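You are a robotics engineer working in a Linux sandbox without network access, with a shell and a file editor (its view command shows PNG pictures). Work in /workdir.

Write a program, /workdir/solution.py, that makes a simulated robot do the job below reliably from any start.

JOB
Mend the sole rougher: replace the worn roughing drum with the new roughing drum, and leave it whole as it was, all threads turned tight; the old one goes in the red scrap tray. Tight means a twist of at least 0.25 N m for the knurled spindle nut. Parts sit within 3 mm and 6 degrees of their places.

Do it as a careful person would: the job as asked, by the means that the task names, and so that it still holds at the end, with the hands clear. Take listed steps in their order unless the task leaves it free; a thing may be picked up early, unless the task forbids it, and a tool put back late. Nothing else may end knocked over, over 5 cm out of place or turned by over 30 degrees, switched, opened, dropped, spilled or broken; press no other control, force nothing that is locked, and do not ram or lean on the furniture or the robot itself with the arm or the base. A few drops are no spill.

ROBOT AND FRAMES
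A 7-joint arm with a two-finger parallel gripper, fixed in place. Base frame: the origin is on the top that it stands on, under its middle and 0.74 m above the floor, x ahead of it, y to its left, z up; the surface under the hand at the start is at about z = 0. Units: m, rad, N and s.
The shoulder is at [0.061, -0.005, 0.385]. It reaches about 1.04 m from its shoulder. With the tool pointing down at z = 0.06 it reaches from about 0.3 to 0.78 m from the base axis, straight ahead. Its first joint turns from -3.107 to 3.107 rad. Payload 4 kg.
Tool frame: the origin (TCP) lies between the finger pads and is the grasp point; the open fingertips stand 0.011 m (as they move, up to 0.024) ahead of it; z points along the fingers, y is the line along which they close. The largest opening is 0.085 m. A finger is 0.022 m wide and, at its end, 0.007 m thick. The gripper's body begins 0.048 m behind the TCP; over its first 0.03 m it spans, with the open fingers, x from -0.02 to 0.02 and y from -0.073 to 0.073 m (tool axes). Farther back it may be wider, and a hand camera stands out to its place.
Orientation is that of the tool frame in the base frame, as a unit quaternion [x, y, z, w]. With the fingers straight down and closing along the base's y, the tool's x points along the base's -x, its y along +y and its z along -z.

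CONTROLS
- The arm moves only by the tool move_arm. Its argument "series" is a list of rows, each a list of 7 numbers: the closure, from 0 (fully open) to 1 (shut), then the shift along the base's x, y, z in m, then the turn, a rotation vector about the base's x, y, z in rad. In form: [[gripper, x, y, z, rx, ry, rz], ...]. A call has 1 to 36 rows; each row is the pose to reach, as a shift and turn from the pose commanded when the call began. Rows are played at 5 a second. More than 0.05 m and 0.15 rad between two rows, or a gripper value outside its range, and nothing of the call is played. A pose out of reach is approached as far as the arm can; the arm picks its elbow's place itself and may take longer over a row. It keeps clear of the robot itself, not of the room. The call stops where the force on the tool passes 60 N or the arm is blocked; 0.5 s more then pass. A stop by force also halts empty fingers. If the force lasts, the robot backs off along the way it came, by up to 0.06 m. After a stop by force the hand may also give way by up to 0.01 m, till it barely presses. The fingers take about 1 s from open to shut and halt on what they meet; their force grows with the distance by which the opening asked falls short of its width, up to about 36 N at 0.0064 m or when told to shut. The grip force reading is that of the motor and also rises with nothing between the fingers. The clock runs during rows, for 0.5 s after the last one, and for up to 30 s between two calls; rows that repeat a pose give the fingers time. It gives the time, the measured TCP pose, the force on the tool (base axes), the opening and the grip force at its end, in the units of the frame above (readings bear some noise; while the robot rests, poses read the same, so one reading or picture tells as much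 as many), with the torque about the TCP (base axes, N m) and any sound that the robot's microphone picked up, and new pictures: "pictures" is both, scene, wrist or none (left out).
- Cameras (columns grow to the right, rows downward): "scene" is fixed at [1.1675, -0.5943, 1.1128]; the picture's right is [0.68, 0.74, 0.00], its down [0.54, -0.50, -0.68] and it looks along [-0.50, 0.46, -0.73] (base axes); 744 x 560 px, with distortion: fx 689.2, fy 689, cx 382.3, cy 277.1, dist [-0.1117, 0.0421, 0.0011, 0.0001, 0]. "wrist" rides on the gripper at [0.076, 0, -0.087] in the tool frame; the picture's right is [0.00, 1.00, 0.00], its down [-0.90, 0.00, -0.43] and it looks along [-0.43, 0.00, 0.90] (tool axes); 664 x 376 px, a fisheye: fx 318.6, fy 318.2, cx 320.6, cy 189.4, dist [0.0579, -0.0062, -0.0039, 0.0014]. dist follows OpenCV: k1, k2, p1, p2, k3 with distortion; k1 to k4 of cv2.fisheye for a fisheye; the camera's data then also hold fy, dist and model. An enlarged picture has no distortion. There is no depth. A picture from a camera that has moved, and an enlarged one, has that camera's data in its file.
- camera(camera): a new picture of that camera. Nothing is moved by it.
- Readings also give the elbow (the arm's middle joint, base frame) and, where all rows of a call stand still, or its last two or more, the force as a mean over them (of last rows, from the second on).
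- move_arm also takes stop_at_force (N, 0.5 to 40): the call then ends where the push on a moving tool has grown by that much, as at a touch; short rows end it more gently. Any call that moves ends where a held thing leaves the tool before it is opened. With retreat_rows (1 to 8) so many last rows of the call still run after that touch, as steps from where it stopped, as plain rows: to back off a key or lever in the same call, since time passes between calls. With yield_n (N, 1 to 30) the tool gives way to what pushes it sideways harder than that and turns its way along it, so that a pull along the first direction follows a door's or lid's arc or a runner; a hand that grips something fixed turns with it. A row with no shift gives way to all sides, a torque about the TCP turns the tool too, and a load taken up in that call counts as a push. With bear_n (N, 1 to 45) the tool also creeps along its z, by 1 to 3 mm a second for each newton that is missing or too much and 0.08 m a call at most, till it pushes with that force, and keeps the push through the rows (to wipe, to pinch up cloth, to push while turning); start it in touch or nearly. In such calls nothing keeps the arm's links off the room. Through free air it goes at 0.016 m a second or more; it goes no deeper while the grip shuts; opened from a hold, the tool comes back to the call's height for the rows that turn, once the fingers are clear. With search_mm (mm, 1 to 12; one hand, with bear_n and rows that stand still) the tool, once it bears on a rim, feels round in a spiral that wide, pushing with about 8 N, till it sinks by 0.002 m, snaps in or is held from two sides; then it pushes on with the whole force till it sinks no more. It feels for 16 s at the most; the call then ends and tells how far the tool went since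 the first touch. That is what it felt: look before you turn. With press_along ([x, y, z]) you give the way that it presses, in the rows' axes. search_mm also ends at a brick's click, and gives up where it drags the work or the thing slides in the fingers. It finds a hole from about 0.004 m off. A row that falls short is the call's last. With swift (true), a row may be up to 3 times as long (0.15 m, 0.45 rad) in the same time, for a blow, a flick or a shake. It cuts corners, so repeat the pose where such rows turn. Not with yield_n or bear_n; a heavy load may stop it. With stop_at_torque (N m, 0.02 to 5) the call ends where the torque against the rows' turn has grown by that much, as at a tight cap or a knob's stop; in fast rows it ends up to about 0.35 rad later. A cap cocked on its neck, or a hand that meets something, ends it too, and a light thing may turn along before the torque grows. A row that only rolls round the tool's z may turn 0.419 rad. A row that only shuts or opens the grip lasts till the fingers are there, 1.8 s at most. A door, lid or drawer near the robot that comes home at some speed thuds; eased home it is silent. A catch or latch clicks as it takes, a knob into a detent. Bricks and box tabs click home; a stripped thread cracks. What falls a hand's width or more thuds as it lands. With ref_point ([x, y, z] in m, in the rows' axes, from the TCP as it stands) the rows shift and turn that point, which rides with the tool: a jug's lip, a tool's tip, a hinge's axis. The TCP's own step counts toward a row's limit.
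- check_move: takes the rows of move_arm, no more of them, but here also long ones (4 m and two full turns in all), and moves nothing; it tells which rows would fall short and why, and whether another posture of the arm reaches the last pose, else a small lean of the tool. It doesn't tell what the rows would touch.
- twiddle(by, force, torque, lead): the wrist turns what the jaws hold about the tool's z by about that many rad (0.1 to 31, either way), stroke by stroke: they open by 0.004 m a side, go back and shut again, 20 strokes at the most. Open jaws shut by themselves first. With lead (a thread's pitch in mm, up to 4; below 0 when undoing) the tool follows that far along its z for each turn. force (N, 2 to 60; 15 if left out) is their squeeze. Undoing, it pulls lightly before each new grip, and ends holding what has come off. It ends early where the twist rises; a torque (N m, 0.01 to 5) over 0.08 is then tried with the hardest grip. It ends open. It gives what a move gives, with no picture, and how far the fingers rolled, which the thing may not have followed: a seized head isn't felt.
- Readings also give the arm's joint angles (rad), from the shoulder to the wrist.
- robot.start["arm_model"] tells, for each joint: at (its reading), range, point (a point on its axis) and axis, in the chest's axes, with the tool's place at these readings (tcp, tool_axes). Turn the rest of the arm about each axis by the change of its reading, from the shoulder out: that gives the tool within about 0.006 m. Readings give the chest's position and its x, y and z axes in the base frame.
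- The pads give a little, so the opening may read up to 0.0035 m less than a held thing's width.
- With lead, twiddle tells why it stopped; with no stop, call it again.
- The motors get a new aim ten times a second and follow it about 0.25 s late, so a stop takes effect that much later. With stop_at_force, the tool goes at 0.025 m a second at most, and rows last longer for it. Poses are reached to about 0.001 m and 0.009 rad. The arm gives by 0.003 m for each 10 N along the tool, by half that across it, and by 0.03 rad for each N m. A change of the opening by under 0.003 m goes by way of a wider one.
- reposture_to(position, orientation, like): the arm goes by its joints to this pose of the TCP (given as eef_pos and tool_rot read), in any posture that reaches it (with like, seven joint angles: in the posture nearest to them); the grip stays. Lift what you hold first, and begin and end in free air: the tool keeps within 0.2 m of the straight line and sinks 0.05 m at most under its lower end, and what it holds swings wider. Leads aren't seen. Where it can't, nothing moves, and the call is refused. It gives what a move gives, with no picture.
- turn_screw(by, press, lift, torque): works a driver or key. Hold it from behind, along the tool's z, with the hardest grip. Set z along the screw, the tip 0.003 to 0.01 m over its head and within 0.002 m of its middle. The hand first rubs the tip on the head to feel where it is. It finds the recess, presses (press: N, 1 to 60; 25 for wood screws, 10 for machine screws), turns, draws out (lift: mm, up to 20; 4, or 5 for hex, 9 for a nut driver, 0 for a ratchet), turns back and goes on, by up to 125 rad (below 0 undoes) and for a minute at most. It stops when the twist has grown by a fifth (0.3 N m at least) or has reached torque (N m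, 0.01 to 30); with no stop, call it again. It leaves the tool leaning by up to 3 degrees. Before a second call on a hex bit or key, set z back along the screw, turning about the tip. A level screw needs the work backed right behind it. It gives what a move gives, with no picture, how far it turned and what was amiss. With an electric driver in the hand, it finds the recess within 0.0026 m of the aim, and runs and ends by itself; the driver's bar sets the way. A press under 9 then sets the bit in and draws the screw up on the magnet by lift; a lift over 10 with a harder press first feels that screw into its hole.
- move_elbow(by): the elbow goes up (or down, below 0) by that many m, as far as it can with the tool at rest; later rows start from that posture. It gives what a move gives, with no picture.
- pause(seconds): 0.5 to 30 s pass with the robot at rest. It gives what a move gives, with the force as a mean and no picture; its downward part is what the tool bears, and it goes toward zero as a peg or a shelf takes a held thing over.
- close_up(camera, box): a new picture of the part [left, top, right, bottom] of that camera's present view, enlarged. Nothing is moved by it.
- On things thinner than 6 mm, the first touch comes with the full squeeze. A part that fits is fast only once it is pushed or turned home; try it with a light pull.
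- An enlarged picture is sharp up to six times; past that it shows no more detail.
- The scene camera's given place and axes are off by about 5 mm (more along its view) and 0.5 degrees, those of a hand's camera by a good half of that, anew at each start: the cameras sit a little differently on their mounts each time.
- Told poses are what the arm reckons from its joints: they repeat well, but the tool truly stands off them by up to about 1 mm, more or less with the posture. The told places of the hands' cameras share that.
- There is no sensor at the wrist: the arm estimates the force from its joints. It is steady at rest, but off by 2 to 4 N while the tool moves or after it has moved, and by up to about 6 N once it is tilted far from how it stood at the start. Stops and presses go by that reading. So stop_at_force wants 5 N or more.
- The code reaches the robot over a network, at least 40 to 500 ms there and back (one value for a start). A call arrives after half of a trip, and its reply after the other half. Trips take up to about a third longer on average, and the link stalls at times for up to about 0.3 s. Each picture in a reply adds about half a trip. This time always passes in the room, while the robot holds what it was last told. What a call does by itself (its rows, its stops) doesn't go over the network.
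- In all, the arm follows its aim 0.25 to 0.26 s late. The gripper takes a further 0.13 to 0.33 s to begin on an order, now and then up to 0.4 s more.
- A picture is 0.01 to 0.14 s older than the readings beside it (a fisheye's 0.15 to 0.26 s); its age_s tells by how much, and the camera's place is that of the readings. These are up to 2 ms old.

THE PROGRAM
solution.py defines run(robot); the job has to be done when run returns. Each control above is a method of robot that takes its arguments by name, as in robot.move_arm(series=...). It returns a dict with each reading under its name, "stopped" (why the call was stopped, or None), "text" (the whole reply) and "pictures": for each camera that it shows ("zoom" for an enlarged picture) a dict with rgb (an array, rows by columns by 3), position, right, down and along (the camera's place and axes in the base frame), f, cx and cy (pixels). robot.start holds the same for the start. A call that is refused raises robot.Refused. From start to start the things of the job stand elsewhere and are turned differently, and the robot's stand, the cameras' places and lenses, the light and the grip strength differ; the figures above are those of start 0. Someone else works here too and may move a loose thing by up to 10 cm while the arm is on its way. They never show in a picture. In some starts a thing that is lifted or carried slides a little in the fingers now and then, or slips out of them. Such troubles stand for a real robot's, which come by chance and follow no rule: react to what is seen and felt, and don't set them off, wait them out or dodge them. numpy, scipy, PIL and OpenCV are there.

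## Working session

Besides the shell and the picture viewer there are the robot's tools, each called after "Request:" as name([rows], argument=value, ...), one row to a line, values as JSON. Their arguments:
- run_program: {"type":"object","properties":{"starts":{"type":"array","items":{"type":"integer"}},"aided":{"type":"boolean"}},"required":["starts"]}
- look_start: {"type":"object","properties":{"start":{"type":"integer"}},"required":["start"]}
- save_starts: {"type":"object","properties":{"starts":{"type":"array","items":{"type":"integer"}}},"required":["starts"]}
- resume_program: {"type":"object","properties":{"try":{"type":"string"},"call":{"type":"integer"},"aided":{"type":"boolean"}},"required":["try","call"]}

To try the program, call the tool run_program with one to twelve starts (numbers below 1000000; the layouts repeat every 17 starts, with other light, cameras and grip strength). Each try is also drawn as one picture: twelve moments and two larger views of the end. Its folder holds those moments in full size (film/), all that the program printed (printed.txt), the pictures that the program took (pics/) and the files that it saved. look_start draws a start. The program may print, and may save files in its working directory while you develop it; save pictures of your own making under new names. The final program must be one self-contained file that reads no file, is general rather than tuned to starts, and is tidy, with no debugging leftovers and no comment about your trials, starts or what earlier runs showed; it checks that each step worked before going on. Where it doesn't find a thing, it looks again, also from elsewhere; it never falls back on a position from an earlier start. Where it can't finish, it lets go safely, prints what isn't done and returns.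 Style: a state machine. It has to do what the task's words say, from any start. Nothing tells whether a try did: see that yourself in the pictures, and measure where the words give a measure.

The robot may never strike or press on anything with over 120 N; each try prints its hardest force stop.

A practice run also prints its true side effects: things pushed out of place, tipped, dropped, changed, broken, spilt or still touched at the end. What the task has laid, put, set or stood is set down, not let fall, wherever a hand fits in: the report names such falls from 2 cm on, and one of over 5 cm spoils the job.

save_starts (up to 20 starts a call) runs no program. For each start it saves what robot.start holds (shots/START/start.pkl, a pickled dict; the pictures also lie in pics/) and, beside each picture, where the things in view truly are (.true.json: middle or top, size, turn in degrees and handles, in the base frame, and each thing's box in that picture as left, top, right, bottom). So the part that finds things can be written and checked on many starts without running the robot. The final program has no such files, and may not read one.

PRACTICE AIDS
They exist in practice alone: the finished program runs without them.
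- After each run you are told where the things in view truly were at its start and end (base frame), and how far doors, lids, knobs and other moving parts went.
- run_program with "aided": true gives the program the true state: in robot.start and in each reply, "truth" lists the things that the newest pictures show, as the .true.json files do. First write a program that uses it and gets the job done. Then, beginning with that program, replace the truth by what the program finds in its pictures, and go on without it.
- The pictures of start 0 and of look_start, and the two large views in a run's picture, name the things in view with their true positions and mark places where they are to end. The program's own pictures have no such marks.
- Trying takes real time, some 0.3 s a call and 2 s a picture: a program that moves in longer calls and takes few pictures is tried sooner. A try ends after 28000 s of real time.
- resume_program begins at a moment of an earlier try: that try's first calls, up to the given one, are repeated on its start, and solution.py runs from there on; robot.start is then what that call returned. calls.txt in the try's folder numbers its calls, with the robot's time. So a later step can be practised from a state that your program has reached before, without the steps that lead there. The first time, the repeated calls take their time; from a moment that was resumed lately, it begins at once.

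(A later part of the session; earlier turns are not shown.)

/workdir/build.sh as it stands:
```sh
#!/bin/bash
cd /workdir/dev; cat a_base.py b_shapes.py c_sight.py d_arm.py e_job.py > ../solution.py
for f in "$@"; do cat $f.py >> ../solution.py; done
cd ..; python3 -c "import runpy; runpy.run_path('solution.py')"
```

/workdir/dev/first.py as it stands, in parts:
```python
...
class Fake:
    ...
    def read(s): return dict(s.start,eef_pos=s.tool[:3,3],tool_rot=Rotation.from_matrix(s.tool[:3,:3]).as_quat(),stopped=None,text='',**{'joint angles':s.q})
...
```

```bash
cd /workdir; for k in 6 2 13; do echo "=== $k"; grep -vE "^  [0-9]+ move_(arm|elbow)|STATE (choose|lift|carry|lower)" runs/048_start$k/trace.txt | cut -c1-150 | tail -n +4; done; grep -h -B3 -A1 "left the" runs/048_start[14]/trace.txt | cut -c1-230
```

```text
=== 6
  CAL [ 419.9 -204.6   -0. ] 0.17 [ 0.5  5.2 -1.3] [-0.17, -0.02, -0.05] err=[-0.1  0.3 -1.4] lean=0.0/0 yaw=0.2
  SURVEY tray [ 616.5 -124.7   -0.1] leaflet [495.3 124.7   0.8] drum [ 564.4 -362.5   -1.2] gains [ 98.9 101.4 104.2] [97.9 98.2 98.5]
STATE approach guard laid aside
STATE grasp guard laid aside
  grip cost 0.15 [-0.49, 0.54, 0.0, 1.94, 0.0, 0.66, 0.49]
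STATE slide_off guard laid aside
  HELD slide_off guard 0.87 shift=[0.9 0.2 0.2] err=[-0.5 -0.1 -1.4] lean=0.4/0 yaw=0.2
SETBACK State.SLIDE_OFF Dropped('let fall')
STATE hunt guard laid aside
  FALLEN hunt guard 0.67 err=[ 0.3 -0.9 -0.2] lean=89.5/90 yaw=0.9
  FALLEN hunt guard 0.68 err=[-0.1 -0.1 -0.7] lean=90.5/90 yaw=0.3
STATE approach guard laid aside
  SIGHT approach guard 0.74 err=[-0.8 -0.1  0.4] lean=89.8/90 yaw=0.5
  SIGHT approach guard 0.65 err=[-0.7 -0.5  0.8] lean=89.8/90 yaw=0.5
STATE grasp guard laid aside
  grip cost 14.86 [-0.42, 0.91, 0.0, 2.44, 1.49, 0.58, 1.92]
STATE slide_on guard laid aside
  HELD carry guard 0.29 shift=[0. 0. 0.] err=[-1.5 -2.9  3.4] lean=34.4/34 yaw=-1.3
  HELD lower guard 0.44 shift=[-4.4 -1.   3. ] err=[-0.6 -0.5 -1.2] lean=33.3/34 yaw=0.4
STATE release guard laid aside
STATE hunt guard laid aside
  FALLEN hunt guard 0.64 err=[-0.6  0.8 -0. ] lean=89.9/90 yaw=-0.2
  FALLEN hunt guard 0.69 err=[-0.1  0.4 -0.8] lean=90.3/90 yaw=-0.3
STATE approach guard laid aside
  SIGHT approach guard 0.69 err=[-0.3  0.1 -0.9] lean=90.4/90 yaw=-0.2
  SIGHT approach guard 0.68 err=[-0.5  0.1 -1. ] lean=90.6/90 yaw=-0.4
STATE grasp guard laid aside
  grip cost 4.60 [-0.12, 1.47, 0.0, 0.37, 0.6, 1.29, 0.58]
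STATE slide_on guard laid aside
  HELD carry guard 0.43 shift=[ 0.9 -0.2  0.9] err=[-0.4  0.5 -1.2] lean=0.9/1 yaw=1.2
STATE release guard laid aside
  SIGHT release guard 0.73 err=[-1.1  0.3 -0.8] lean=0.0/0 yaw=0.7
STATE approach guard fitted to the machine
  SIGHT approach guard 0.87 err=[-0.6 -0.1 -1.7] lean=0.0/0 yaw=0.6
  SIGHT approach guard 0.84 err=[-0.7  0.  -1.7] lean=0.0/0 yaw=0.6
STATE grasp guard fitted to the machine
  grip cost 0.15 [-1.05, 0.59, 0.0, 2.01, 0.0, 0.54, 0.5]
STATE slide_on guard fitted to the machine
  HELD lift guard 0.80 shift=[ 1.1  0.1 -0.5] err=[ 0.2 -0.  -1. ] lean=0.2/0 yaw=0.3
SETBACK State.SLIDE_ON Dropped('let fall')
STATE hunt guard fitted to the machine
  FALLEN hunt guard 0.66 err=[ 0.8 -0.2 -1.1] lean=89.7/90 yaw=0.8
  FALLEN hunt guard 0.66 err=[ 0.2  0.3 -0.6] lean=90.5/90 yaw=0.4
STATE approach guard fitted to the machine
  SIGHT approach guard 0.71 err=[ 0.6  1.1 -0.2] lean=89.9/90 yaw=0.6
  SIGHT approach guard 0.65 err=[ 0.7  0.5 -0.6] lean=89.9/90 yaw=0.7
STATE grasp guard fitted to the machine
  grip cost 14.44 [-0.76, 0.79, 0.0, 2.46, 0.59, 0.15, 0.19]
STATE slide_on guard fitted to the machine
  HELD carry guard 0.40 shift=[4.1 0.8 2.9] err=[-1.8  0.2 -2.2] lean=24.6/26 yaw=3.0
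STATE release guard fitted to the machine
STATE hunt guard fitted to the machine
  FALLEN hunt guard 0.74 err=[-0.9  0.1  0.9] lean=89.8/90 yaw=-0.2
  FALLEN hunt guard 0.68 err=[0.  0.  0.3] lean=90.5/90 yaw=-0.3
STATE approach guard fitted to the machine
  SIGHT approach guard 0.78 err=[-0.7 -0.1 -0.3] lean=90.4/90 yaw=-0.1
  SIGHT approach guard 0.66 err=[-1.4  0.  -0.5] lean=90.2/90 yaw=-0.1
STATE grasp guard fitted to the machine
  grip cost 0.86 [-0.7, 1.21, 0.0, 1.12, 0.3, 1.33, 0.56]
STATE slide_on guard fitted to the machine
  HELD carry guard 0.34 shift=[ 1.4 -1.6  0.4] err=[-1.7  0.3 -1.8] lean=1.3/1 yaw=2.9
STATE release guard fitted to the machine
  SIGHT release guard 0.70 err=[-0.4  0.  -1.2] lean=0.0/0 yaw=0.6
STATE approach guard fitted to the machine
  SIGHT approach guard 0.86 err=[-0.1 -0.1 -1.8] lean=0.0/0 yaw=0.7
  SIGHT approach guard 0.82 err=[-0.3 -0.3 -1.5] lean=0.0/0 yaw=0.4
STATE grasp guard fitted to the machine
  grip cost 0.14 [-1.05, 0.59, 0.0, 2.0, 0.0, 0.54, 0.46]
STATE slide_on guard fitted to the machine
  HELD lift guard 0.84 shift=[ 1.4 -0.3  0.2] err=[-0.2  0.5 -1.9] lean=0.2/0 yaw=0.3
  HELD lift guard 0.86 shift=[-0.7 -0.6 -0.1] err=[-0.2 -0.2 -1.8] lean=0.3/0 yaw=0.4
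STATE release guard fitted to the machine
=== 2
STATE approach guard laid aside
STATE grasp guard laid aside
  grip cost 0.04 [-0.14, 0.39, 0.0, 2.24, 0.0, 0.5, 0.14]
STATE slide_off guard laid aside
  HELD slide_off guard 0.84 shift=[ 0.5 -0.6 -0.7] err=[ 0.  -0.5 -0.9] lean=0.1/0 yaw=0.1
SETBACK State.SLIDE_OFF Dropped('let fall')
STATE hunt guard laid aside
  FALLEN hunt guard 0.75 err=[ 0.6 -0.1 -1.3] lean=33.1/33 yaw=-0.7
  FALLEN hunt guard 0.71 err=[-0.   0.2 -1.4] lean=34.0/33 yaw=-0.7
STATE approach guard laid aside
  SIGHT approach guard 0.82 err=[ 0.5 -0.4 -0.3] lean=33.1/33 yaw=-0.6
  SIGHT approach guard 0.75 err=[ 0.2 -1.  -0.3] lean=33.1/33 yaw=-0.9
STATE grasp guard laid aside
  grip cost 0.63 [-0.33, 0.52, 0.0, 2.17, -0.16, 0.42, -0.69]
STATE slide_on guard laid aside
  HELD carry guard 0.71 shift=[ 1.2  0.8 -0.1] err=[-0.6 -0.2 -1.9] lean=0.4/0 yaw=0.3
STATE release guard laid aside
  SIGHT release guard 0.70 err=[-0.8  0.6 -0.8] lean=0.0/0 yaw=0.5
STATE approach guard fitted to the machine
  SIGHT approach guard 0.86 err=[-0.2  0.4 -1.6] lean=0.0/0 yaw=-0.1
  SIGHT approach guard 0.66 err=[ 0.  -0.3 -1.2] lean=0.0/0 yaw=-0.3
  SIGHT approach guard 0.86 err=[ 0.6 -0.1 -1.7] lean=0.0/0 yaw=-0.4
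  SIGHT approach guard 0.82 err=[ 0.3 -0.3 -1.3] lean=0.0/0 yaw=-0.4
STATE grasp guard fitted to the machine
  grip cost 0.50 [-0.81, 0.45, 0.0, 2.38, 0.0, 0.31, 0.58]
STATE slide_on guard fitted to the machine
  HELD lift guard 0.78 shift=[-0.2  0.4  2.1] err=[-0.5  0.2 -0.7] lean=0.5/0 yaw=0.1
SETBACK State.SLIDE_ON Dropped('let fall')
STATE hunt guard fitted to the machine
  FALLEN hunt guard 0.69 err=[-0.6  1.   0.1] lean=90.2/90 yaw=-0.7
  FALLEN hunt guard 0.64 err=[ 0.1 -0.4 -0.3] lean=90.7/90 yaw=-0.6
STATE approach guard fitted to the machine
  SIGHT approach guard 0.74 err=[ 0.3 -0.2 -0.3] lean=90.4/90 yaw=-0.5
  SIGHT approach guard 0.65 err=[ 0.5 -0.4 -0.4] lean=90.4/90 yaw=-0.8
STATE grasp guard fitted to the machine
  grip cost 0.81 [-0.81, 1.16, 0.0, 1.33, -0.13, 1.33, -0.28]
SETBACK State.GRASP Setback('the fingers have met something')
STATE hunt guard fitted to the machine
  FALLEN hunt guard 0.67 err=[0.4 1.1 0.4] lean=90.0/90 yaw=0.2
  FALLEN hunt guard 0.65 err=[-0.1 -0.3 -0.1] lean=90.6/90 yaw=0.1
STATE approach guard fitted to the machine
  SIGHT approach guard 0.75 err=[ 0.6 -0.8  0.3] lean=90.3/90 yaw=0.2
  SIGHT approach guard 0.36 err=[ 0.2 -0.8  0.5] lean=91.1/90 yaw=0.3
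STATE grasp guard fitted to the machine
  grip cost 1.04 [-0.86, 1.2, 0.0, 1.19, -0.3, 1.3, -0.04]
STATE slide_on guard fitted to the machine
  HELD carry guard 0.19 shift=[0. 0. 0.] err=[-0.9 -0.9  1.1] lean=0.2/0 yaw=0.8
STATE release guard fitted to the machine
  SIGHT release guard 0.48 err=[ 0.1 -0.4 -0.4] lean=0.0/0 yaw=-0.0
STATE approach guard fitted to the machine
  SIGHT approach guard 0.84 err=[ 0.1 -0.  -1.5] lean=0.0/0 yaw=0.3
  SIGHT approach guard 0.83 err=[ 0.1 -0.4 -1.2] lean=0.0/0 yaw=0.3
STATE grasp guard fitted to the machine
  grip cost 0.05 [-0.31, 1.1, 0.0, 0.83, 0.0, 1.21, -0.22]
STATE slide_on guard fitted to the machine
  HELD lift guard 0.83 shift=[ 0.2  0.  -0.9] err=[ 0.2 -0.3 -0.1] lean=0.2/0 yaw=0.3
  HELD lift guard 0.84 shift=[ 0.6 -0.2  0.8] err=[-0.  -0.  -1.2] lean=0.2/0 yaw=-0.3
STATE release guard fitted to the machine
  SIGHT release guard 0.87 err=[ 0.2  0.1 -1.3] lean=0.1/0 yaw=0.1
STATE finish  
END True
=== 13
STATE approach guard laid aside
STATE grasp guard laid aside
  grip cost 0.15 [-0.49, 0.54, 0.0, 1.94, 0.0, 0.66, 0.49]
STATE slide_off guard laid aside
  HELD slide_off guard 0.86 shift=[-0.5  0.1 -0.1] err=[-0.5 -0.2 -1.5] lean=0.0/0 yaw=-0.7
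SETBACK State.SLIDE_OFF Dropped('let fall')
STATE hunt guard laid aside
  FALLEN hunt guard 0.82 err=[-0.2 -0.4 -1.5] lean=0.2/0 yaw=-1.0
  FALLEN hunt guard 0.78 err=[-0.4 -0.4 -1.4] lean=0.0/0 yaw=-0.7
STATE approach guard laid aside
STATE grasp guard laid aside
  grip cost 0.32 [-0.52, 0.53, 0.0, 1.96, 0.0, 0.65, 1.63]
  HELD carry guard 0.85 shift=[-1.1  0.2 -0.3] err=[-1.   0.2 -0.8] lean=0.4/0 yaw=-0.8
STATE release guard laid aside
  SIGHT release guard 0.84 err=[-0.7 -0.5 -1.6] lean=0.0/0 yaw=-0.3
STATE approach guard fitted to the machine
  SIGHT approach guard 0.86 err=[-0.6 -0.7 -1.9] lean=0.0/0 yaw=-0.2
  SIGHT approach guard 0.84 err=[-0.6 -0.6 -1.5] lean=0.0/0 yaw=-0.5
STATE grasp guard fitted to the machine
  grip cost 0.23 [-1.08, 0.54, 0.0, 2.15, 0.0, 0.46, 1.07]
STATE slide_on guard fitted to the machine
  HELD lift guard 0.81 shift=[ 1.9 -0.6 -0.8] err=[ 0.1  0.5 -0.8] lean=0.6/0 yaw=-0.2
SETBACK State.SLIDE_ON Dropped('let fall')
STATE hunt guard fitted to the machine
  FALLEN hunt guard 0.72 err=[0.5 1.  0.5] lean=90.0/90 yaw=-0.5
  FALLEN hunt guard 0.65 err=[ 0.1 -0.5 -0.1] lean=90.5/90 yaw=-0.6
STATE approach guard fitted to the machine
  SIGHT approach guard 0.67 err=[-1.1  0.1  2. ] lean=89.8/90 yaw=-0.4
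  SIGHT approach guard 0.56 err=[-1.1  0.9 -0.1] lean=89.8/90 yaw=-0.2
STATE grasp guard fitted to the machine
  grip cost 9.33 [-0.89, 0.76, 0.0, 2.44, -1.27, 0.08, -1.35]
STATE slide_on guard fitted to the machine
  HELD carry guard 0.36 shift=[-0.2  0.9 -2.1] err=[-0.2 -0.1  1.2] lean=13.0/12 yaw=1.2
STATE release guard fitted to the machine
  SIGHT release guard 0.41 err=[ 2.4  3.  -2. ] lean=0.0/0 yaw=-5.3
SETBACK State.RELEASE Setback('it is not seen where it was put')
STATE hunt guard fitted to the machine
  FALLEN hunt guard 0.80 err=[-1.  -0.3 -1.5] lean=0.1/0 yaw=-0.9
  FALLEN hunt guard 0.77 err=[-1.1 -0.2 -1.2] lean=0.1/0 yaw=-0.7
STATE approach guard fitted to the machine
  SIGHT approach guard 0.84 err=[-0.9 -0.1 -1.2] lean=0.0/0 yaw=-1.1
  SIGHT approach guard 0.81 err=[-1.  -0.5 -1.1] lean=0.0/0 yaw=-0.9
STATE grasp guard fitted to the machine
  grip cost 0.08 [-0.72, 0.83, 0.0, 1.45, 0.0, 0.86, 0.04]
STATE slide_on guard fitted to the machine
  HELD lift guard 0.80 shift=[ 1.1  0.  -0.2] err=[-0.1  0.2 -1. ] lean=0.2/0 yaw=-0.7
  HELD lift guard 0.86 shift=[-1.2 -0.4  0.4] err=[-0.3 -0.1 -1.2] lean=0.1/0 yaw=-0.5
STATE release guard fitted to the machine
  SIGHT release guard 0.88 err=[-1.  -0.1 -1.1] lean=0.2/0 yaw=-0.5
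STATE finish  
END True
  115 move_arm[3] t=262.5 p=[0.6843, 0.0877, 0.1554] F=[-0.8, -0.6, 1.2] w=0.014 g=21.8 q=[0.19, 1.0, 0.12, 1.06, -0.11, 1.09, -0.28] 
STATE slide_on guard fitted to the machine
STATE lift guard fitted to the machine
  116 move_arm[4] t=264.9 p=[0.684, 0.0875, 0.2105] F=[-1.6, -0.3, 1.3] w=0.0083 g=0.0 q=[0.19, 0.92, 0.12, 1.03, -0.1, 1.18, -0.29] ['stopped in row 4: the held thing left the tool; the commanded pose is now the measured one']
SETBACK State.SLIDE_ON Dropped('it has left the fingers')
STATE hunt guard fitted to the machine
--
STATE slide_on guard laid aside
STATE lift guard laid aside
  53 move_arm[4] t=150.0 p=[0.5291, -0.1448, 0.2012] F=[-1.7, -1.3, 1.2] w=0.0365 g=1.0 q=[-0.52, 0.56, -0.22, 1.89, 0.08, 0.46, 0.29] 
SETBACK State.SLIDE_ON Dropped('it has left the fingers')
STATE hunt guard laid aside
```

```bash
cd /workdir && ./build.sh && awk 'length>120' solution.py; python3 -m pyflakes solution.py 2>/dev/null; python3 -c "import ast;ast.parse(open('solution.py').read())"; wc -l solution.py; cp solution.py dev/solution_049.py
```

```text
1546 solution.py
```

Request:
run_program(starts=[600,601,602,603,604,605,606,607,608,609,610,611])

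```text
start 600: the program ran to its end; ended at 875 s after 228 calls; force stops 0; side effects: none; picture: runs/049_start600/film.png
truly, at the start (base frame, m): new roughing drum middle [0.202, -0.403, 0.018], turned -38.0 degrees; brass brush middle [0.005, -0.53, 0.104], turned 90.0 degrees; clamp flange middle [0.005, -0.53, 0.122], turned 90.0 degrees; spindle guard middle [-0.008, -0.53, 0.107], turned 90.0 degrees; knurled spindle nut middle [0.005, -0.53, 0.137], turned 90.0 degrees; worn roughing drum middle [0.005, -0.53, 0.06], turned 90.0 degrees; red scrap tray top [0.01, -0.33, 0.004], turned 100.0 degrees; red scrap tray middle [0.01, -0.33, 0.02], turned 100.0 degrees
truly, at the end (base frame, m): new roughing drum middle [0.005, -0.53, 0.06], turned -141.0 degrees; brass brush middle [0.004, -0.53, 0.104], turned 89.0 degrees; clamp flange middle [0.004, -0.53, 0.122], turned 89.0 degrees; spindle guard middle [-0.008, -0.53, 0.107], turned 90.0 degrees; knurled spindle nut middle [0.005, -0.53, 0.137], turned -139.0 degrees; worn roughing drum middle [0.012, -0.329, 0.022], turned -105.0 degrees; red scrap tray top [0.01, -0.33, 0.004], turned 100.0 degrees; leaflet middle [-0.24, -0.649, 0.133], turned 81.0 degrees; red scrap tray middle [0.01, -0.33, 0.02], turned 100.0 degrees
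The sole rougher is mended.

start 601: the program ran to its end; ended at 937 s after 253 calls; force stops 0; side effects: none; picture: runs/049_start601/film.png
truly, at the start (base frame, m): new roughing drum middle [0.564, -0.364, 0.018], turned 69.0 degrees; brass brush middle [0.42, -0.205, 0.104], turned 0.0 degrees; clamp flange middle [0.42, -0.205, 0.122], turned 0.0 degrees; spindle guard middle [0.42, -0.192, 0.107], turned 0.0 degrees; knurled spindle nut middle [0.42, -0.205, 0.137], turned 0.0 degrees; worn roughing drum middle [0.42, -0.205, 0.06], turned 0.0 degrees; red scrap tray top [0.616, -0.127, 0.004], turned 36.0 degrees; red scrap tray middle [0.616, -0.127, 0.02], turned 36.0 degrees; leaflet middle [0.495, 0.122, 0.133], turned -3.0 degrees
truly, at the end (base frame, m): new roughing drum middle [0.42, -0.205, 0.06], turned 111.0 degrees; brass brush middle [0.419, -0.205, 0.104], turned 5.0 degrees; clamp flange middle [0.42, -0.205, 0.122], turned 4.0 degrees; spindle guard middle [0.42, -0.192, 0.107], turned 0.0 degrees; knurled spindle nut middle [0.42, -0.205, 0.137], turned 156.0 degrees; worn roughing drum middle [0.618, -0.126, 0.022], turned -30.0 degrees; red scrap tray top [0.616, -0.127, 0.004], turned 36.0 degrees; red scrap tray middle [0.616, -0.127, 0.02], turned 36.0 degrees; leaflet middle [0.495, 0.122, 0.133], turned -3.0 degrees
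lift (spindle nut): it has left the fingers
The sole rougher is mended.

start 602: the program ran to its end; ended at 824 s after 229 calls; force stops 0; side effects: none; picture: runs/049_start602/film.png
truly, at the start (base frame, m): new roughing drum middle [0.384, 0.067, 0.018], turned 172.0 degrees; brass brush middle [0.42, -0.055, 0.104], turned 0.0 degrees; clamp flange middle [0.42, -0.055, 0.122], turned 0.0 degrees; spindle guard middle [0.42, -0.042, 0.107], turned 0.0 degrees; knurled spindle nut middle [0.42, -0.055, 0.137], turned 0.0 degrees; worn roughing drum middle [0.42, -0.055, 0.06], turned 0.0 degrees; red scrap tray top [0.653, -0.039, 0.004], turned 168.0 degrees
truly, at the end (base frame, m): new roughing drum middle [0.42, -0.056, 0.06], turned 112.0 degrees; brass brush middle [0.419, -0.055, 0.104], turned 0.0 degrees; clamp flange middle [0.42, -0.055, 0.122], turned -5.0 degrees; spindle guard middle [0.42, -0.042, 0.107], turned 0.0 degrees; knurled spindle nut middle [0.42, -0.055, 0.137], turned 146.0 degrees; worn roughing drum middle [0.651, -0.037, 0.022], turned 90.0 degrees; red scrap tray top [0.655, -0.04, 0.004], turned 168.0 degrees; red scrap tray middle [0.655, -0.04, 0.02], turned 168.0 degrees; leaflet middle [0.444, 0.276, 0.133], turned 1.0 degrees
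The sole rougher is mended.

start 603: the program ran to its end; ended at 847 s after 228 calls; force stops 0; side effects: none; picture: runs/049_start603/film.png
truly, at the start (base frame, m): new roughing drum middle [0.493, -0.186, 0.018], turned 62.0 degrees; brass brush middle [0.37, -0.055, 0.104], turned 0.0 degrees; clamp flange middle [0.37, -0.055, 0.122], turned 0.0 degrees; spindle guard middle [0.37, -0.042, 0.107], turned 0.0 degrees; knurled spindle nut middle [0.37, -0.055, 0.137], turned 0.0 degrees; worn roughing drum middle [0.37, -0.055, 0.06], turned 0.0 degrees; red scrap tray top [0.687, -0.109, 0.004], turned -142.0 degrees; leaflet middle [0.34, 0.198, 0.133], turned 10.0 degrees
truly, at the end (base frame, m): new roughing drum middle [0.37, -0.055, 0.06], turned 109.0 degrees; brass brush middle [0.37, -0.055, 0.104], turned 1.0 degrees; clamp flange middle [0.369, -0.055, 0.122], turned -1.0 degrees; spindle guard middle [0.37, -0.042, 0.107], turned 0.0 degrees; knurled spindle nut middle [0.37, -0.055, 0.137], turned 140.0 degrees; worn roughing drum middle [0.686, -0.11, 0.022], turned -120.0 degrees; red scrap tray top [0.688, -0.109, 0.004], turned -142.0 degrees; leaflet middle [0.34, 0.198, 0.133], turned 10.0 degrees
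The sole rougher is mended.

start 604: the program ran to its end; ended at 799 s after 230 calls; force stops 0; side effects: none; picture: runs/049_start604/film.png
truly, at the start (base frame, m): new roughing drum middle [0.393, -0.175, 0.018], turned -88.0 degrees; brass brush middle [0.37, -0.055, 0.104], turned 0.0 degrees; clamp flange middle [0.37, -0.055, 0.122], turned 0.0 degrees; spindle guard middle [0.37, -0.042, 0.107], turned 0.0 degrees; knurled spindle nut middle [0.37, -0.055, 0.137], turned 0.0 degrees; worn roughing drum middle [0.37, -0.055, 0.06], turned 0.0 degrees; red scrap tray top [0.582, -0.179, 0.004], turned 176.0 degrees; leaflet middle [0.461, 0.164, 0.133], turned 6.0 degrees; red scrap tray middle [0.582, -0.179, 0.02], turned 176.0 degrees
truly, at the end (base frame, m): new roughing drum middle [0.37, -0.055, 0.06], turned -44.0 degrees; brass brush middle [0.369, -0.055, 0.104], turned -1.0 degrees; clamp flange middle [0.369, -0.055, 0.122], turned -1.0 degrees; spindle guard middle [0.37, -0.042, 0.107], turned 0.0 degrees; knurled spindle nut middle [0.37, -0.055, 0.137], turned 145.0 degrees; worn roughing drum middle [0.581, -0.178, 0.022], turned -76.0 degrees; red scrap tray top [0.583, -0.179, 0.004], turned 176.0 degrees; leaflet middle [0.461, 0.164, 0.133], turned 6.0 degrees; red scrap tray middle [0.583, -0.179, 0.02], turned 176.0 degrees
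The sole rougher is mended.

start 605: the program ran to its end; ended at 881 s after 232 calls; force stops 0; side effects: none; picture: runs/049_start605/film.png
truly, at the start (base frame, m): new roughing drum middle [0.62, -0.01, 0.018], turned 159.0 degrees; brass brush middle [0.32, 0.145, 0.104], turned 0.0 degrees; clamp flange middle [0.32, 0.145, 0.122], turned 0.0 degrees; spindle guard middle [0.32, 0.158, 0.107], turned 0.0 degrees; knurled spindle nut middle [0.32, 0.145, 0.137], turned 0.0 degrees; worn roughing drum middle [0.32, 0.145, 0.06], turned 0.0 degrees; red scrap tray top [0.6, 0.207, 0.004], turned 19.0 degrees; leaflet middle [0.183, 0.385, 0.133], turned -18.0 degrees; red scrap tray middle [0.6, 0.207, 0.02], turned 19.0 degrees
truly, at the end (base frame, m): new roughing drum middle [0.32, 0.145, 0.06], turned -95.0 degrees; brass brush middle [0.32, 0.145, 0.104], turned 29.0 degrees; clamp flange middle [0.32, 0.145, 0.122], turned -7.0 degrees; spindle guard middle [0.32, 0.158, 0.107], turned 0.0 degrees; knurled spindle nut middle [0.32, 0.145, 0.137], turned 140.0 degrees; worn roughing drum middle [0.599, 0.207, 0.022], turned 73.0 degrees; red scrap tray top [0.6, 0.207, 0.004], turned 19.0 degrees; leaflet middle [0.183, 0.385, 0.133], turned -18.0 degrees; red scrap tray middle [0.6, 0.207, 0.02], turned 19.0 degrees
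The sole rougher is mended.

start 606: the program ran to its end; ended at 854 s after 234 calls; force stops 0; side effects: none; picture: runs/049_start606/film.png
truly, at the start (base frame, m): new roughing drum middle [0.814, -0.196, 0.018], turned 143.0 degrees; brass brush middle [0.42, -0.155, 0.104], turned 0.0 degrees; clamp flange middle [0.42, -0.155, 0.122], turned 0.0 degrees; spindle guard middle [0.42, -0.142, 0.107], turned 0.0 degrees; knurled spindle nut middle [0.42, -0.155, 0.137], turned 0.0 degrees; worn roughing drum middle [0.42, -0.155, 0.06], turned 0.0 degrees; red scrap tray top [0.597, -0.209, 0.004], turned 179.0 degrees; leaflet middle [0.453, 0.07, 0.133], turned -18.0 degrees; red scrap tray middle [0.597, -0.209, 0.02], turned 179.0 degrees
truly, at the end (base frame, m): new roughing drum middle [0.42, -0.155, 0.06], turned -7.0 degrees; brass brush middle [0.42, -0.155, 0.104], turned 4.0 degrees; clamp flange middle [0.419, -0.155, 0.122], turned 4.0 degrees; spindle guard middle [0.42, -0.142, 0.107], turned 0.0 degrees; knurled spindle nut middle [0.42, -0.155, 0.137], turned 148.0 degrees; worn roughing drum middle [0.598, -0.208, 0.022], turned -60.0 degrees; red scrap tray top [0.599, -0.209, 0.004], turned 179.0 degrees; leaflet middle [0.453, 0.07, 0.133], turned -18.0 degrees; red scrap tray middle [0.599, -0.209, 0.02], turned 179.0 degrees
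The sole rougher is mended.

start 607: the program ran to its end; ended at 967 s after 255 calls; force stops 0; side effects: none; picture: runs/049_start607/film.png
truly, at the start (base frame, m): new roughing drum middle [0.538, -0.026, 0.018], turned 121.0 degrees; brass brush middle [0.32, 0.145, 0.104], turned 0.0 degrees; clamp flange middle [0.32, 0.145, 0.122], turned 0.0 degrees; spindle guard middle [0.32, 0.158, 0.107], turned 0.0 degrees; knurled spindle nut middle [0.32, 0.145, 0.137], turned 0.0 degrees; worn roughing drum middle [0.32, 0.145, 0.06], turned 0.0 degrees; red scrap tray top [0.541, 0.121, 0.004], turned -9.0 degrees
truly, at the end (base frame, m): new roughing drum middle [0.32, 0.145, 0.06], turned -151.0 degrees; brass brush middle [0.319, 0.145, 0.104], turned -6.0 degrees; clamp flange middle [0.32, 0.145, 0.122], turned -7.0 degrees; spindle guard middle [0.32, 0.158, 0.107], turned 0.0 degrees; knurled spindle nut middle [0.32, 0.145, 0.137], turned 107.0 degrees; worn roughing drum middle [0.54, 0.119, 0.022], turned -135.0 degrees; red scrap tray top [0.541, 0.122, 0.004], turned -9.0 degrees; leaflet middle [0.239, 0.359, 0.133], turned -6.0 degrees; red scrap tray middle [0.541, 0.122, 0.02], turned -9.0 degrees
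carry (spindle nut): it has left the fingers
The sole rougher is mended.

start 608: the program ran to its end; ended at 851 s after 246 calls; force stops 0; side effects: none; picture: runs/049_start608/film.png
truly, at the start (base frame, m): new roughing drum middle [0.592, -0.395, 0.018], turned -122.0 degrees; brass brush middle [0.42, -0.205, 0.104], turned 0.0 degrees; clamp flange middle [0.42, -0.205, 0.122], turned 0.0 degrees; spindle guard middle [0.42, -0.192, 0.107], turned 0.0 degrees; knurled spindle nut middle [0.42, -0.205, 0.137], turned 0.0 degrees; worn roughing drum middle [0.42, -0.205, 0.06], turned 0.0 degrees; red scrap tray top [0.701, -0.207, 0.004], turned 171.0 degrees; leaflet middle [0.454, 0.036, 0.133], turned -13.0 degrees
truly, at the end (base frame, m): new roughing drum middle [0.42, -0.206, 0.06], turned -75.0 degrees; brass brush middle [0.42, -0.205, 0.104], turned 3.0 degrees; clamp flange middle [0.42, -0.205, 0.122], turned 38.0 degrees; spindle guard middle [0.42, -0.192, 0.107], turned 0.0 degrees; knurled spindle nut middle [0.42, -0.205, 0.137], turned 141.0 degrees; worn roughing drum middle [0.699, -0.209, 0.022], turned 180.0 degrees; red scrap tray top [0.702, -0.208, 0.004], turned 171.0 degrees; leaflet middle [0.454, 0.036, 0.133], turned -13.0 degrees; red scrap tray middle [0.702, -0.208, 0.02], turned 171.0 degrees
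lower (clamp flange): it has not come to rest in its place
The sole rougher is mended.

start 609: the program ran to its end; ended at 821 s after 236 calls; force stops 0; side effects: none; picture: runs/049_start609/film.png
truly, at the start (base frame, m): new roughing drum middle [0.641, -0.337, 0.018], turned -46.0 degrees; brass brush middle [0.47, -0.155, 0.104], turned 0.0 degrees; clamp flange middle [0.47, -0.155, 0.122], turned 0.0 degrees; spindle guard middle [0.47, -0.142, 0.107], turned 0.0 degrees; knurled spindle nut middle [0.47, -0.155, 0.137], turned 0.0 degrees; worn roughing drum middle [0.47, -0.155, 0.06], turned 0.0 degrees; red scrap tray top [0.692, -0.114, 0.004], turned 123.0 degrees; leaflet middle [0.567, 0.178, 0.133], turned -1.0 degrees; red scrap tray middle [0.692, -0.114, 0.02], turned 123.0 degrees
truly, at the end (base frame, m): new roughing drum middle [0.469, -0.155, 0.06], turned 14.0 degrees; brass brush middle [0.469, -0.155, 0.104], turned -1.0 degrees; clamp flange middle [0.469, -0.155, 0.122], turned -4.0 degrees; spindle guard middle [0.47, -0.142, 0.107], turned 0.0 degrees; knurled spindle nut middle [0.47, -0.155, 0.137], turned 145.0 degrees; worn roughing drum middle [0.69, -0.114, 0.022], turned -135.0 degrees; red scrap tray top [0.692, -0.114, 0.004], turned 122.0 degrees; red scrap tray middle [0.692, -0.114, 0.02], turned 122.0 degrees; leaflet middle [0.567, 0.178, 0.133], turned -1.0 degrees
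The sole rougher is mended.

start 610: the program ran to its end; ended at 820 s after 222 calls; force stops 0; side effects: none; picture: runs/049_start610/film.png
truly, at the start (base frame, m): new roughing drum middle [0.513, -0.067, 0.018], turned 141.0 degrees; brass brush middle [0.449, -0.159, 0.104], turned 135.0 degrees; clamp flange middle [0.449, -0.159, 0.122], turned 135.0 degrees; spindle guard middle [0.44, -0.168, 0.107], turned 135.0 degrees; knurled spindle nut middle [0.449, -0.159, 0.137], turned 135.0 degrees; worn roughing drum middle [0.449, -0.159, 0.06], turned 135.0 degrees; red scrap tray top [0.368, 0.015, 0.004], turned 127.0 degrees; leaflet middle [0.3, -0.345, 0.133], turned 127.0 degrees
truly, at the end (base frame, m): new roughing drum middle [0.45, -0.159, 0.06], turned 97.0 degrees; brass brush middle [0.449, -0.159, 0.104], turned 128.0 degrees; clamp flange middle [0.449, -0.159, 0.122], turned 128.0 degrees; spindle guard middle [0.44, -0.168, 0.107], turned 135.0 degrees; knurled spindle nut middle [0.449, -0.159, 0.137], turned -98.0 degrees; worn roughing drum middle [0.369, 0.014, 0.022], turned -180.0 degrees; red scrap tray top [0.368, 0.015, 0.004], turned 127.0 degrees; leaflet middle [0.3, -0.345, 0.133], turned 127.0 degrees; red scrap tray middle [0.368, 0.015, 0.02], turned 127.0 degrees
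The sole rougher is mended.

start 611: the program ran to its end; ended at 836 s after 226 calls; force stops 0; side effects: none; picture: runs/049_start611/film.png
truly, at the start (base frame, m): new roughing drum middle [0.693, -0.154, 0.018], turned 52.0 degrees; brass brush middle [0.42, -0.055, 0.104], turned 0.0 degrees; clamp flange middle [0.42, -0.055, 0.122], turned 0.0 degrees; spindle guard middle [0.42, -0.042, 0.107], turned 0.0 degrees; knurled spindle nut middle [0.42, -0.055, 0.137], turned 0.0 degrees; worn roughing drum middle [0.42, -0.055, 0.06], turned 0.0 degrees; red scrap tray top [0.694, -0.026, 0.004], turned -3.0 degrees; red scrap tray middle [0.694, -0.026, 0.02], turned -3.0 degrees
truly, at the end (base frame, m): new roughing drum middle [0.42, -0.055, 0.06], turned -55.0 degrees; brass brush middle [0.419, -0.055, 0.104], turned 0.0 degrees; clamp flange middle [0.419, -0.055, 0.122], turned -17.0 degrees; spindle guard middle [0.42, -0.042, 0.107], turned 0.0 degrees; knurled spindle nut middle [0.42, -0.055, 0.137], turned 149.0 degrees; worn roughing drum middle [0.694, -0.023, 0.022], turned 105.0 degrees; red scrap tray top [0.694, -0.026, 0.004], turned -3.0 degrees; leaflet middle [0.399, 0.229, 0.133], turned -6.0 degrees; red scrap tray middle [0.694, -0.026, 0.02], turned -3.0 degrees
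The sole rougher is mended.
```

```bash
cd /workdir; ls runs/049_start607; for k in 607 610 602; do echo == $k; grep -n -i twiddle runs/049_start$k/calls.txt | cut -c1-400; done; cat dev/z_tq.py; grep -l -i "twiddle" runs/*/trace.txt | tail -5
```

```text
calls.txt
film
film.png
pics
printed.txt
solution.py
== 607
38:38 135.2 s twiddle
39:39 206.3 s twiddle
40:40 274.8 s twiddle
64:64 415.9 s twiddle
221:221 766.7 s twiddle
222:222 830.1 s twiddle
223:223 888.1 s twiddle
224:224 905.8 s twiddle
== 610
36:36 132.0 s twiddle
37:37 204.0 s twiddle
38:38 273.5 s twiddle
191:191 617.4 s twiddle
192:192 681.7 s twiddle
193:193 742.4 s twiddle
194:194 768.8 s twiddle
== 602
38:38 137.6 s twiddle
39:39 209.1 s twiddle
40:40 279.9 s twiddle
195:195 625.3 s twiddle
196:196 688.1 s twiddle
197:197 745.6 s twiddle
198:198 764.2 s twiddle

def run(robot):
    a=Arm(robot)
    def show(tag):
        x=a.reading; snd=[l[:170] for l in x['text'].split('\n') if l.split(':')[0] not in ('mean force','time_s','eef_pos','tool_rot','contact_force','moment','opening','grasp_force','joint angles','elbow','chest position','chest axes') and not l.startswith('joints allow')]
        t=x['time_s']; x=robot.camera(camera='wrist')
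        print(tag,t,snd,[(t['yaw'],t['centre']) for t in x['truth'] if 'nut' in t['name']])
    show('start')
    for tq in (0.3,0.4,0.4,0.5,0.7,1.2):
        a.twiddle(by=3,force=30,lead=PITCH,torque=tq); show(tq)
runs/039_start436/trace.txt
runs/039_start437/trace.txt
runs/040_start432/trace.txt
runs/042_start503/trace.txt
runs/042_start506/trace.txt
```

View /workdir/runs/049_start607/film.png

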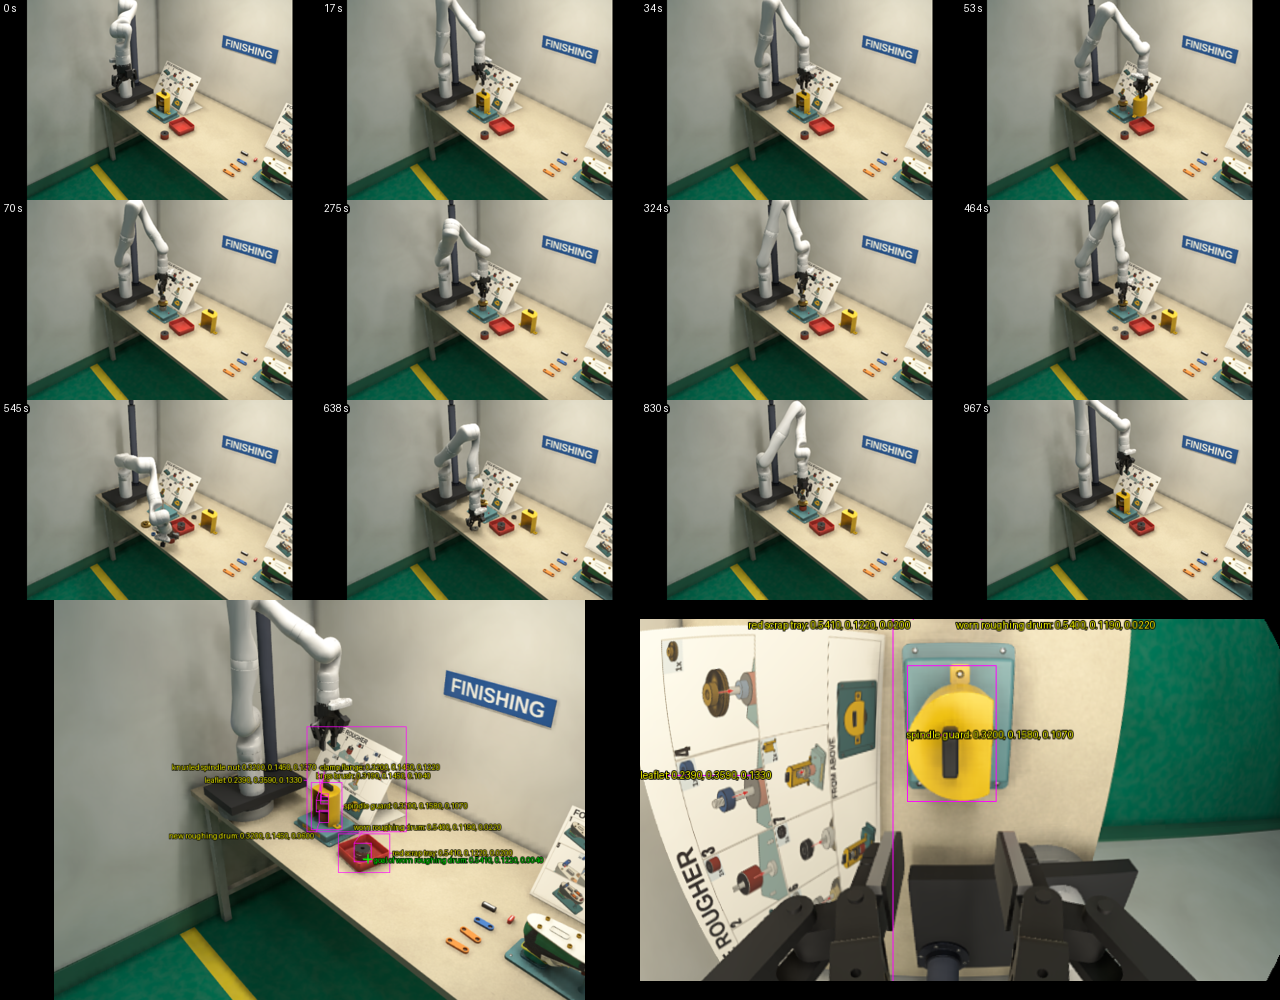

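```bash
cd /workdir && cmp solution.py dev/solution_049.py && echo same && cat dev/z_tq.py && cat runs/049_start607/printed.txt | tail -60 && tail -60 runs/049_start607/calls.txt
```

```text
same

def run(robot):
    a=Arm(robot)
    def show(tag):
        x=a.reading; snd=[l[:170] for l in x['text'].split('\n') if l.split(':')[0] not in ('mean force','time_s','eef_pos','tool_rot','contact_force','moment','opening','grasp_force','joint angles','elbow','chest position','chest axes') and not l.startswith('joints allow')]
        t=x['time_s']; x=robot.camera(camera='wrist')
        print(tag,t,snd,[(t['yaw'],t['centre']) for t in x['truth'] if 'nut' in t['name']])
    show('start')
    for tq in (0.3,0.4,0.4,0.5,0.7,1.2):
        a.twiddle(by=3,force=30,lead=PITCH,torque=tq); show(tq)
carry (spindle nut): it has left the fingers
The sole rougher is mended.
196 640.7 s move_arm
197 642.1 s move_arm
198 644.6 s move_arm
199 646.9 s move_arm
200 647.9 s move_arm
201 648.9 s move_arm
202 651.6 s move_arm
203 653.2 s move_arm
204 654.9 s move_arm
205 655.9 s move_arm
206 658.9 s move_arm
207 659.8 s move_arm
208 660.8 s move_arm
209 662.2 s move_arm
210 663.2 s move_arm
211 664.2 s move_arm
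212 666.5 s move_arm
213 668.8 s move_arm
214 670.3 s move_arm
215 673.4 s move_arm
216 676.4 s move_arm
217 677.4 s move_arm
218 678.5 s move_arm
219 680.5 s move_arm
220 697.5 s move_arm
221 766.7 s twiddle
222 830.1 s twiddle
223 888.1 s twiddle
224 905.8 s twiddle
225 907.2 s move_arm
226 908.8 s move_arm
227 909.9 s move_arm
228 913.5 s move_arm
229 915.1 s move_arm
230 923.4 s reposture_to
231 925.6 s move_arm
232 926.5 s move_arm
233 927.5 s move_arm
234 929.0 s move_arm
235 930.0 s move_arm
236 931.2 s move_arm
237 933.0 s move_arm
238 935.2 s move_arm
239 936.7 s move_arm
240 939.5 s move_arm
241 941.9 s move_arm
242 942.9 s move_arm
243 944.0 s move_arm
244 948.6 s move_arm
245 950.8 s move_arm
246 952.9 s move_arm
247 954.9 s move_arm
248 956.0 s move_arm
249 957.0 s move_arm
250 959.3 s move_arm
251 961.1 s move_arm
252 962.8 s move_arm
253 963.8 s move_arm
254 965.6 s move_arm
255 967.2 s move_arm
```

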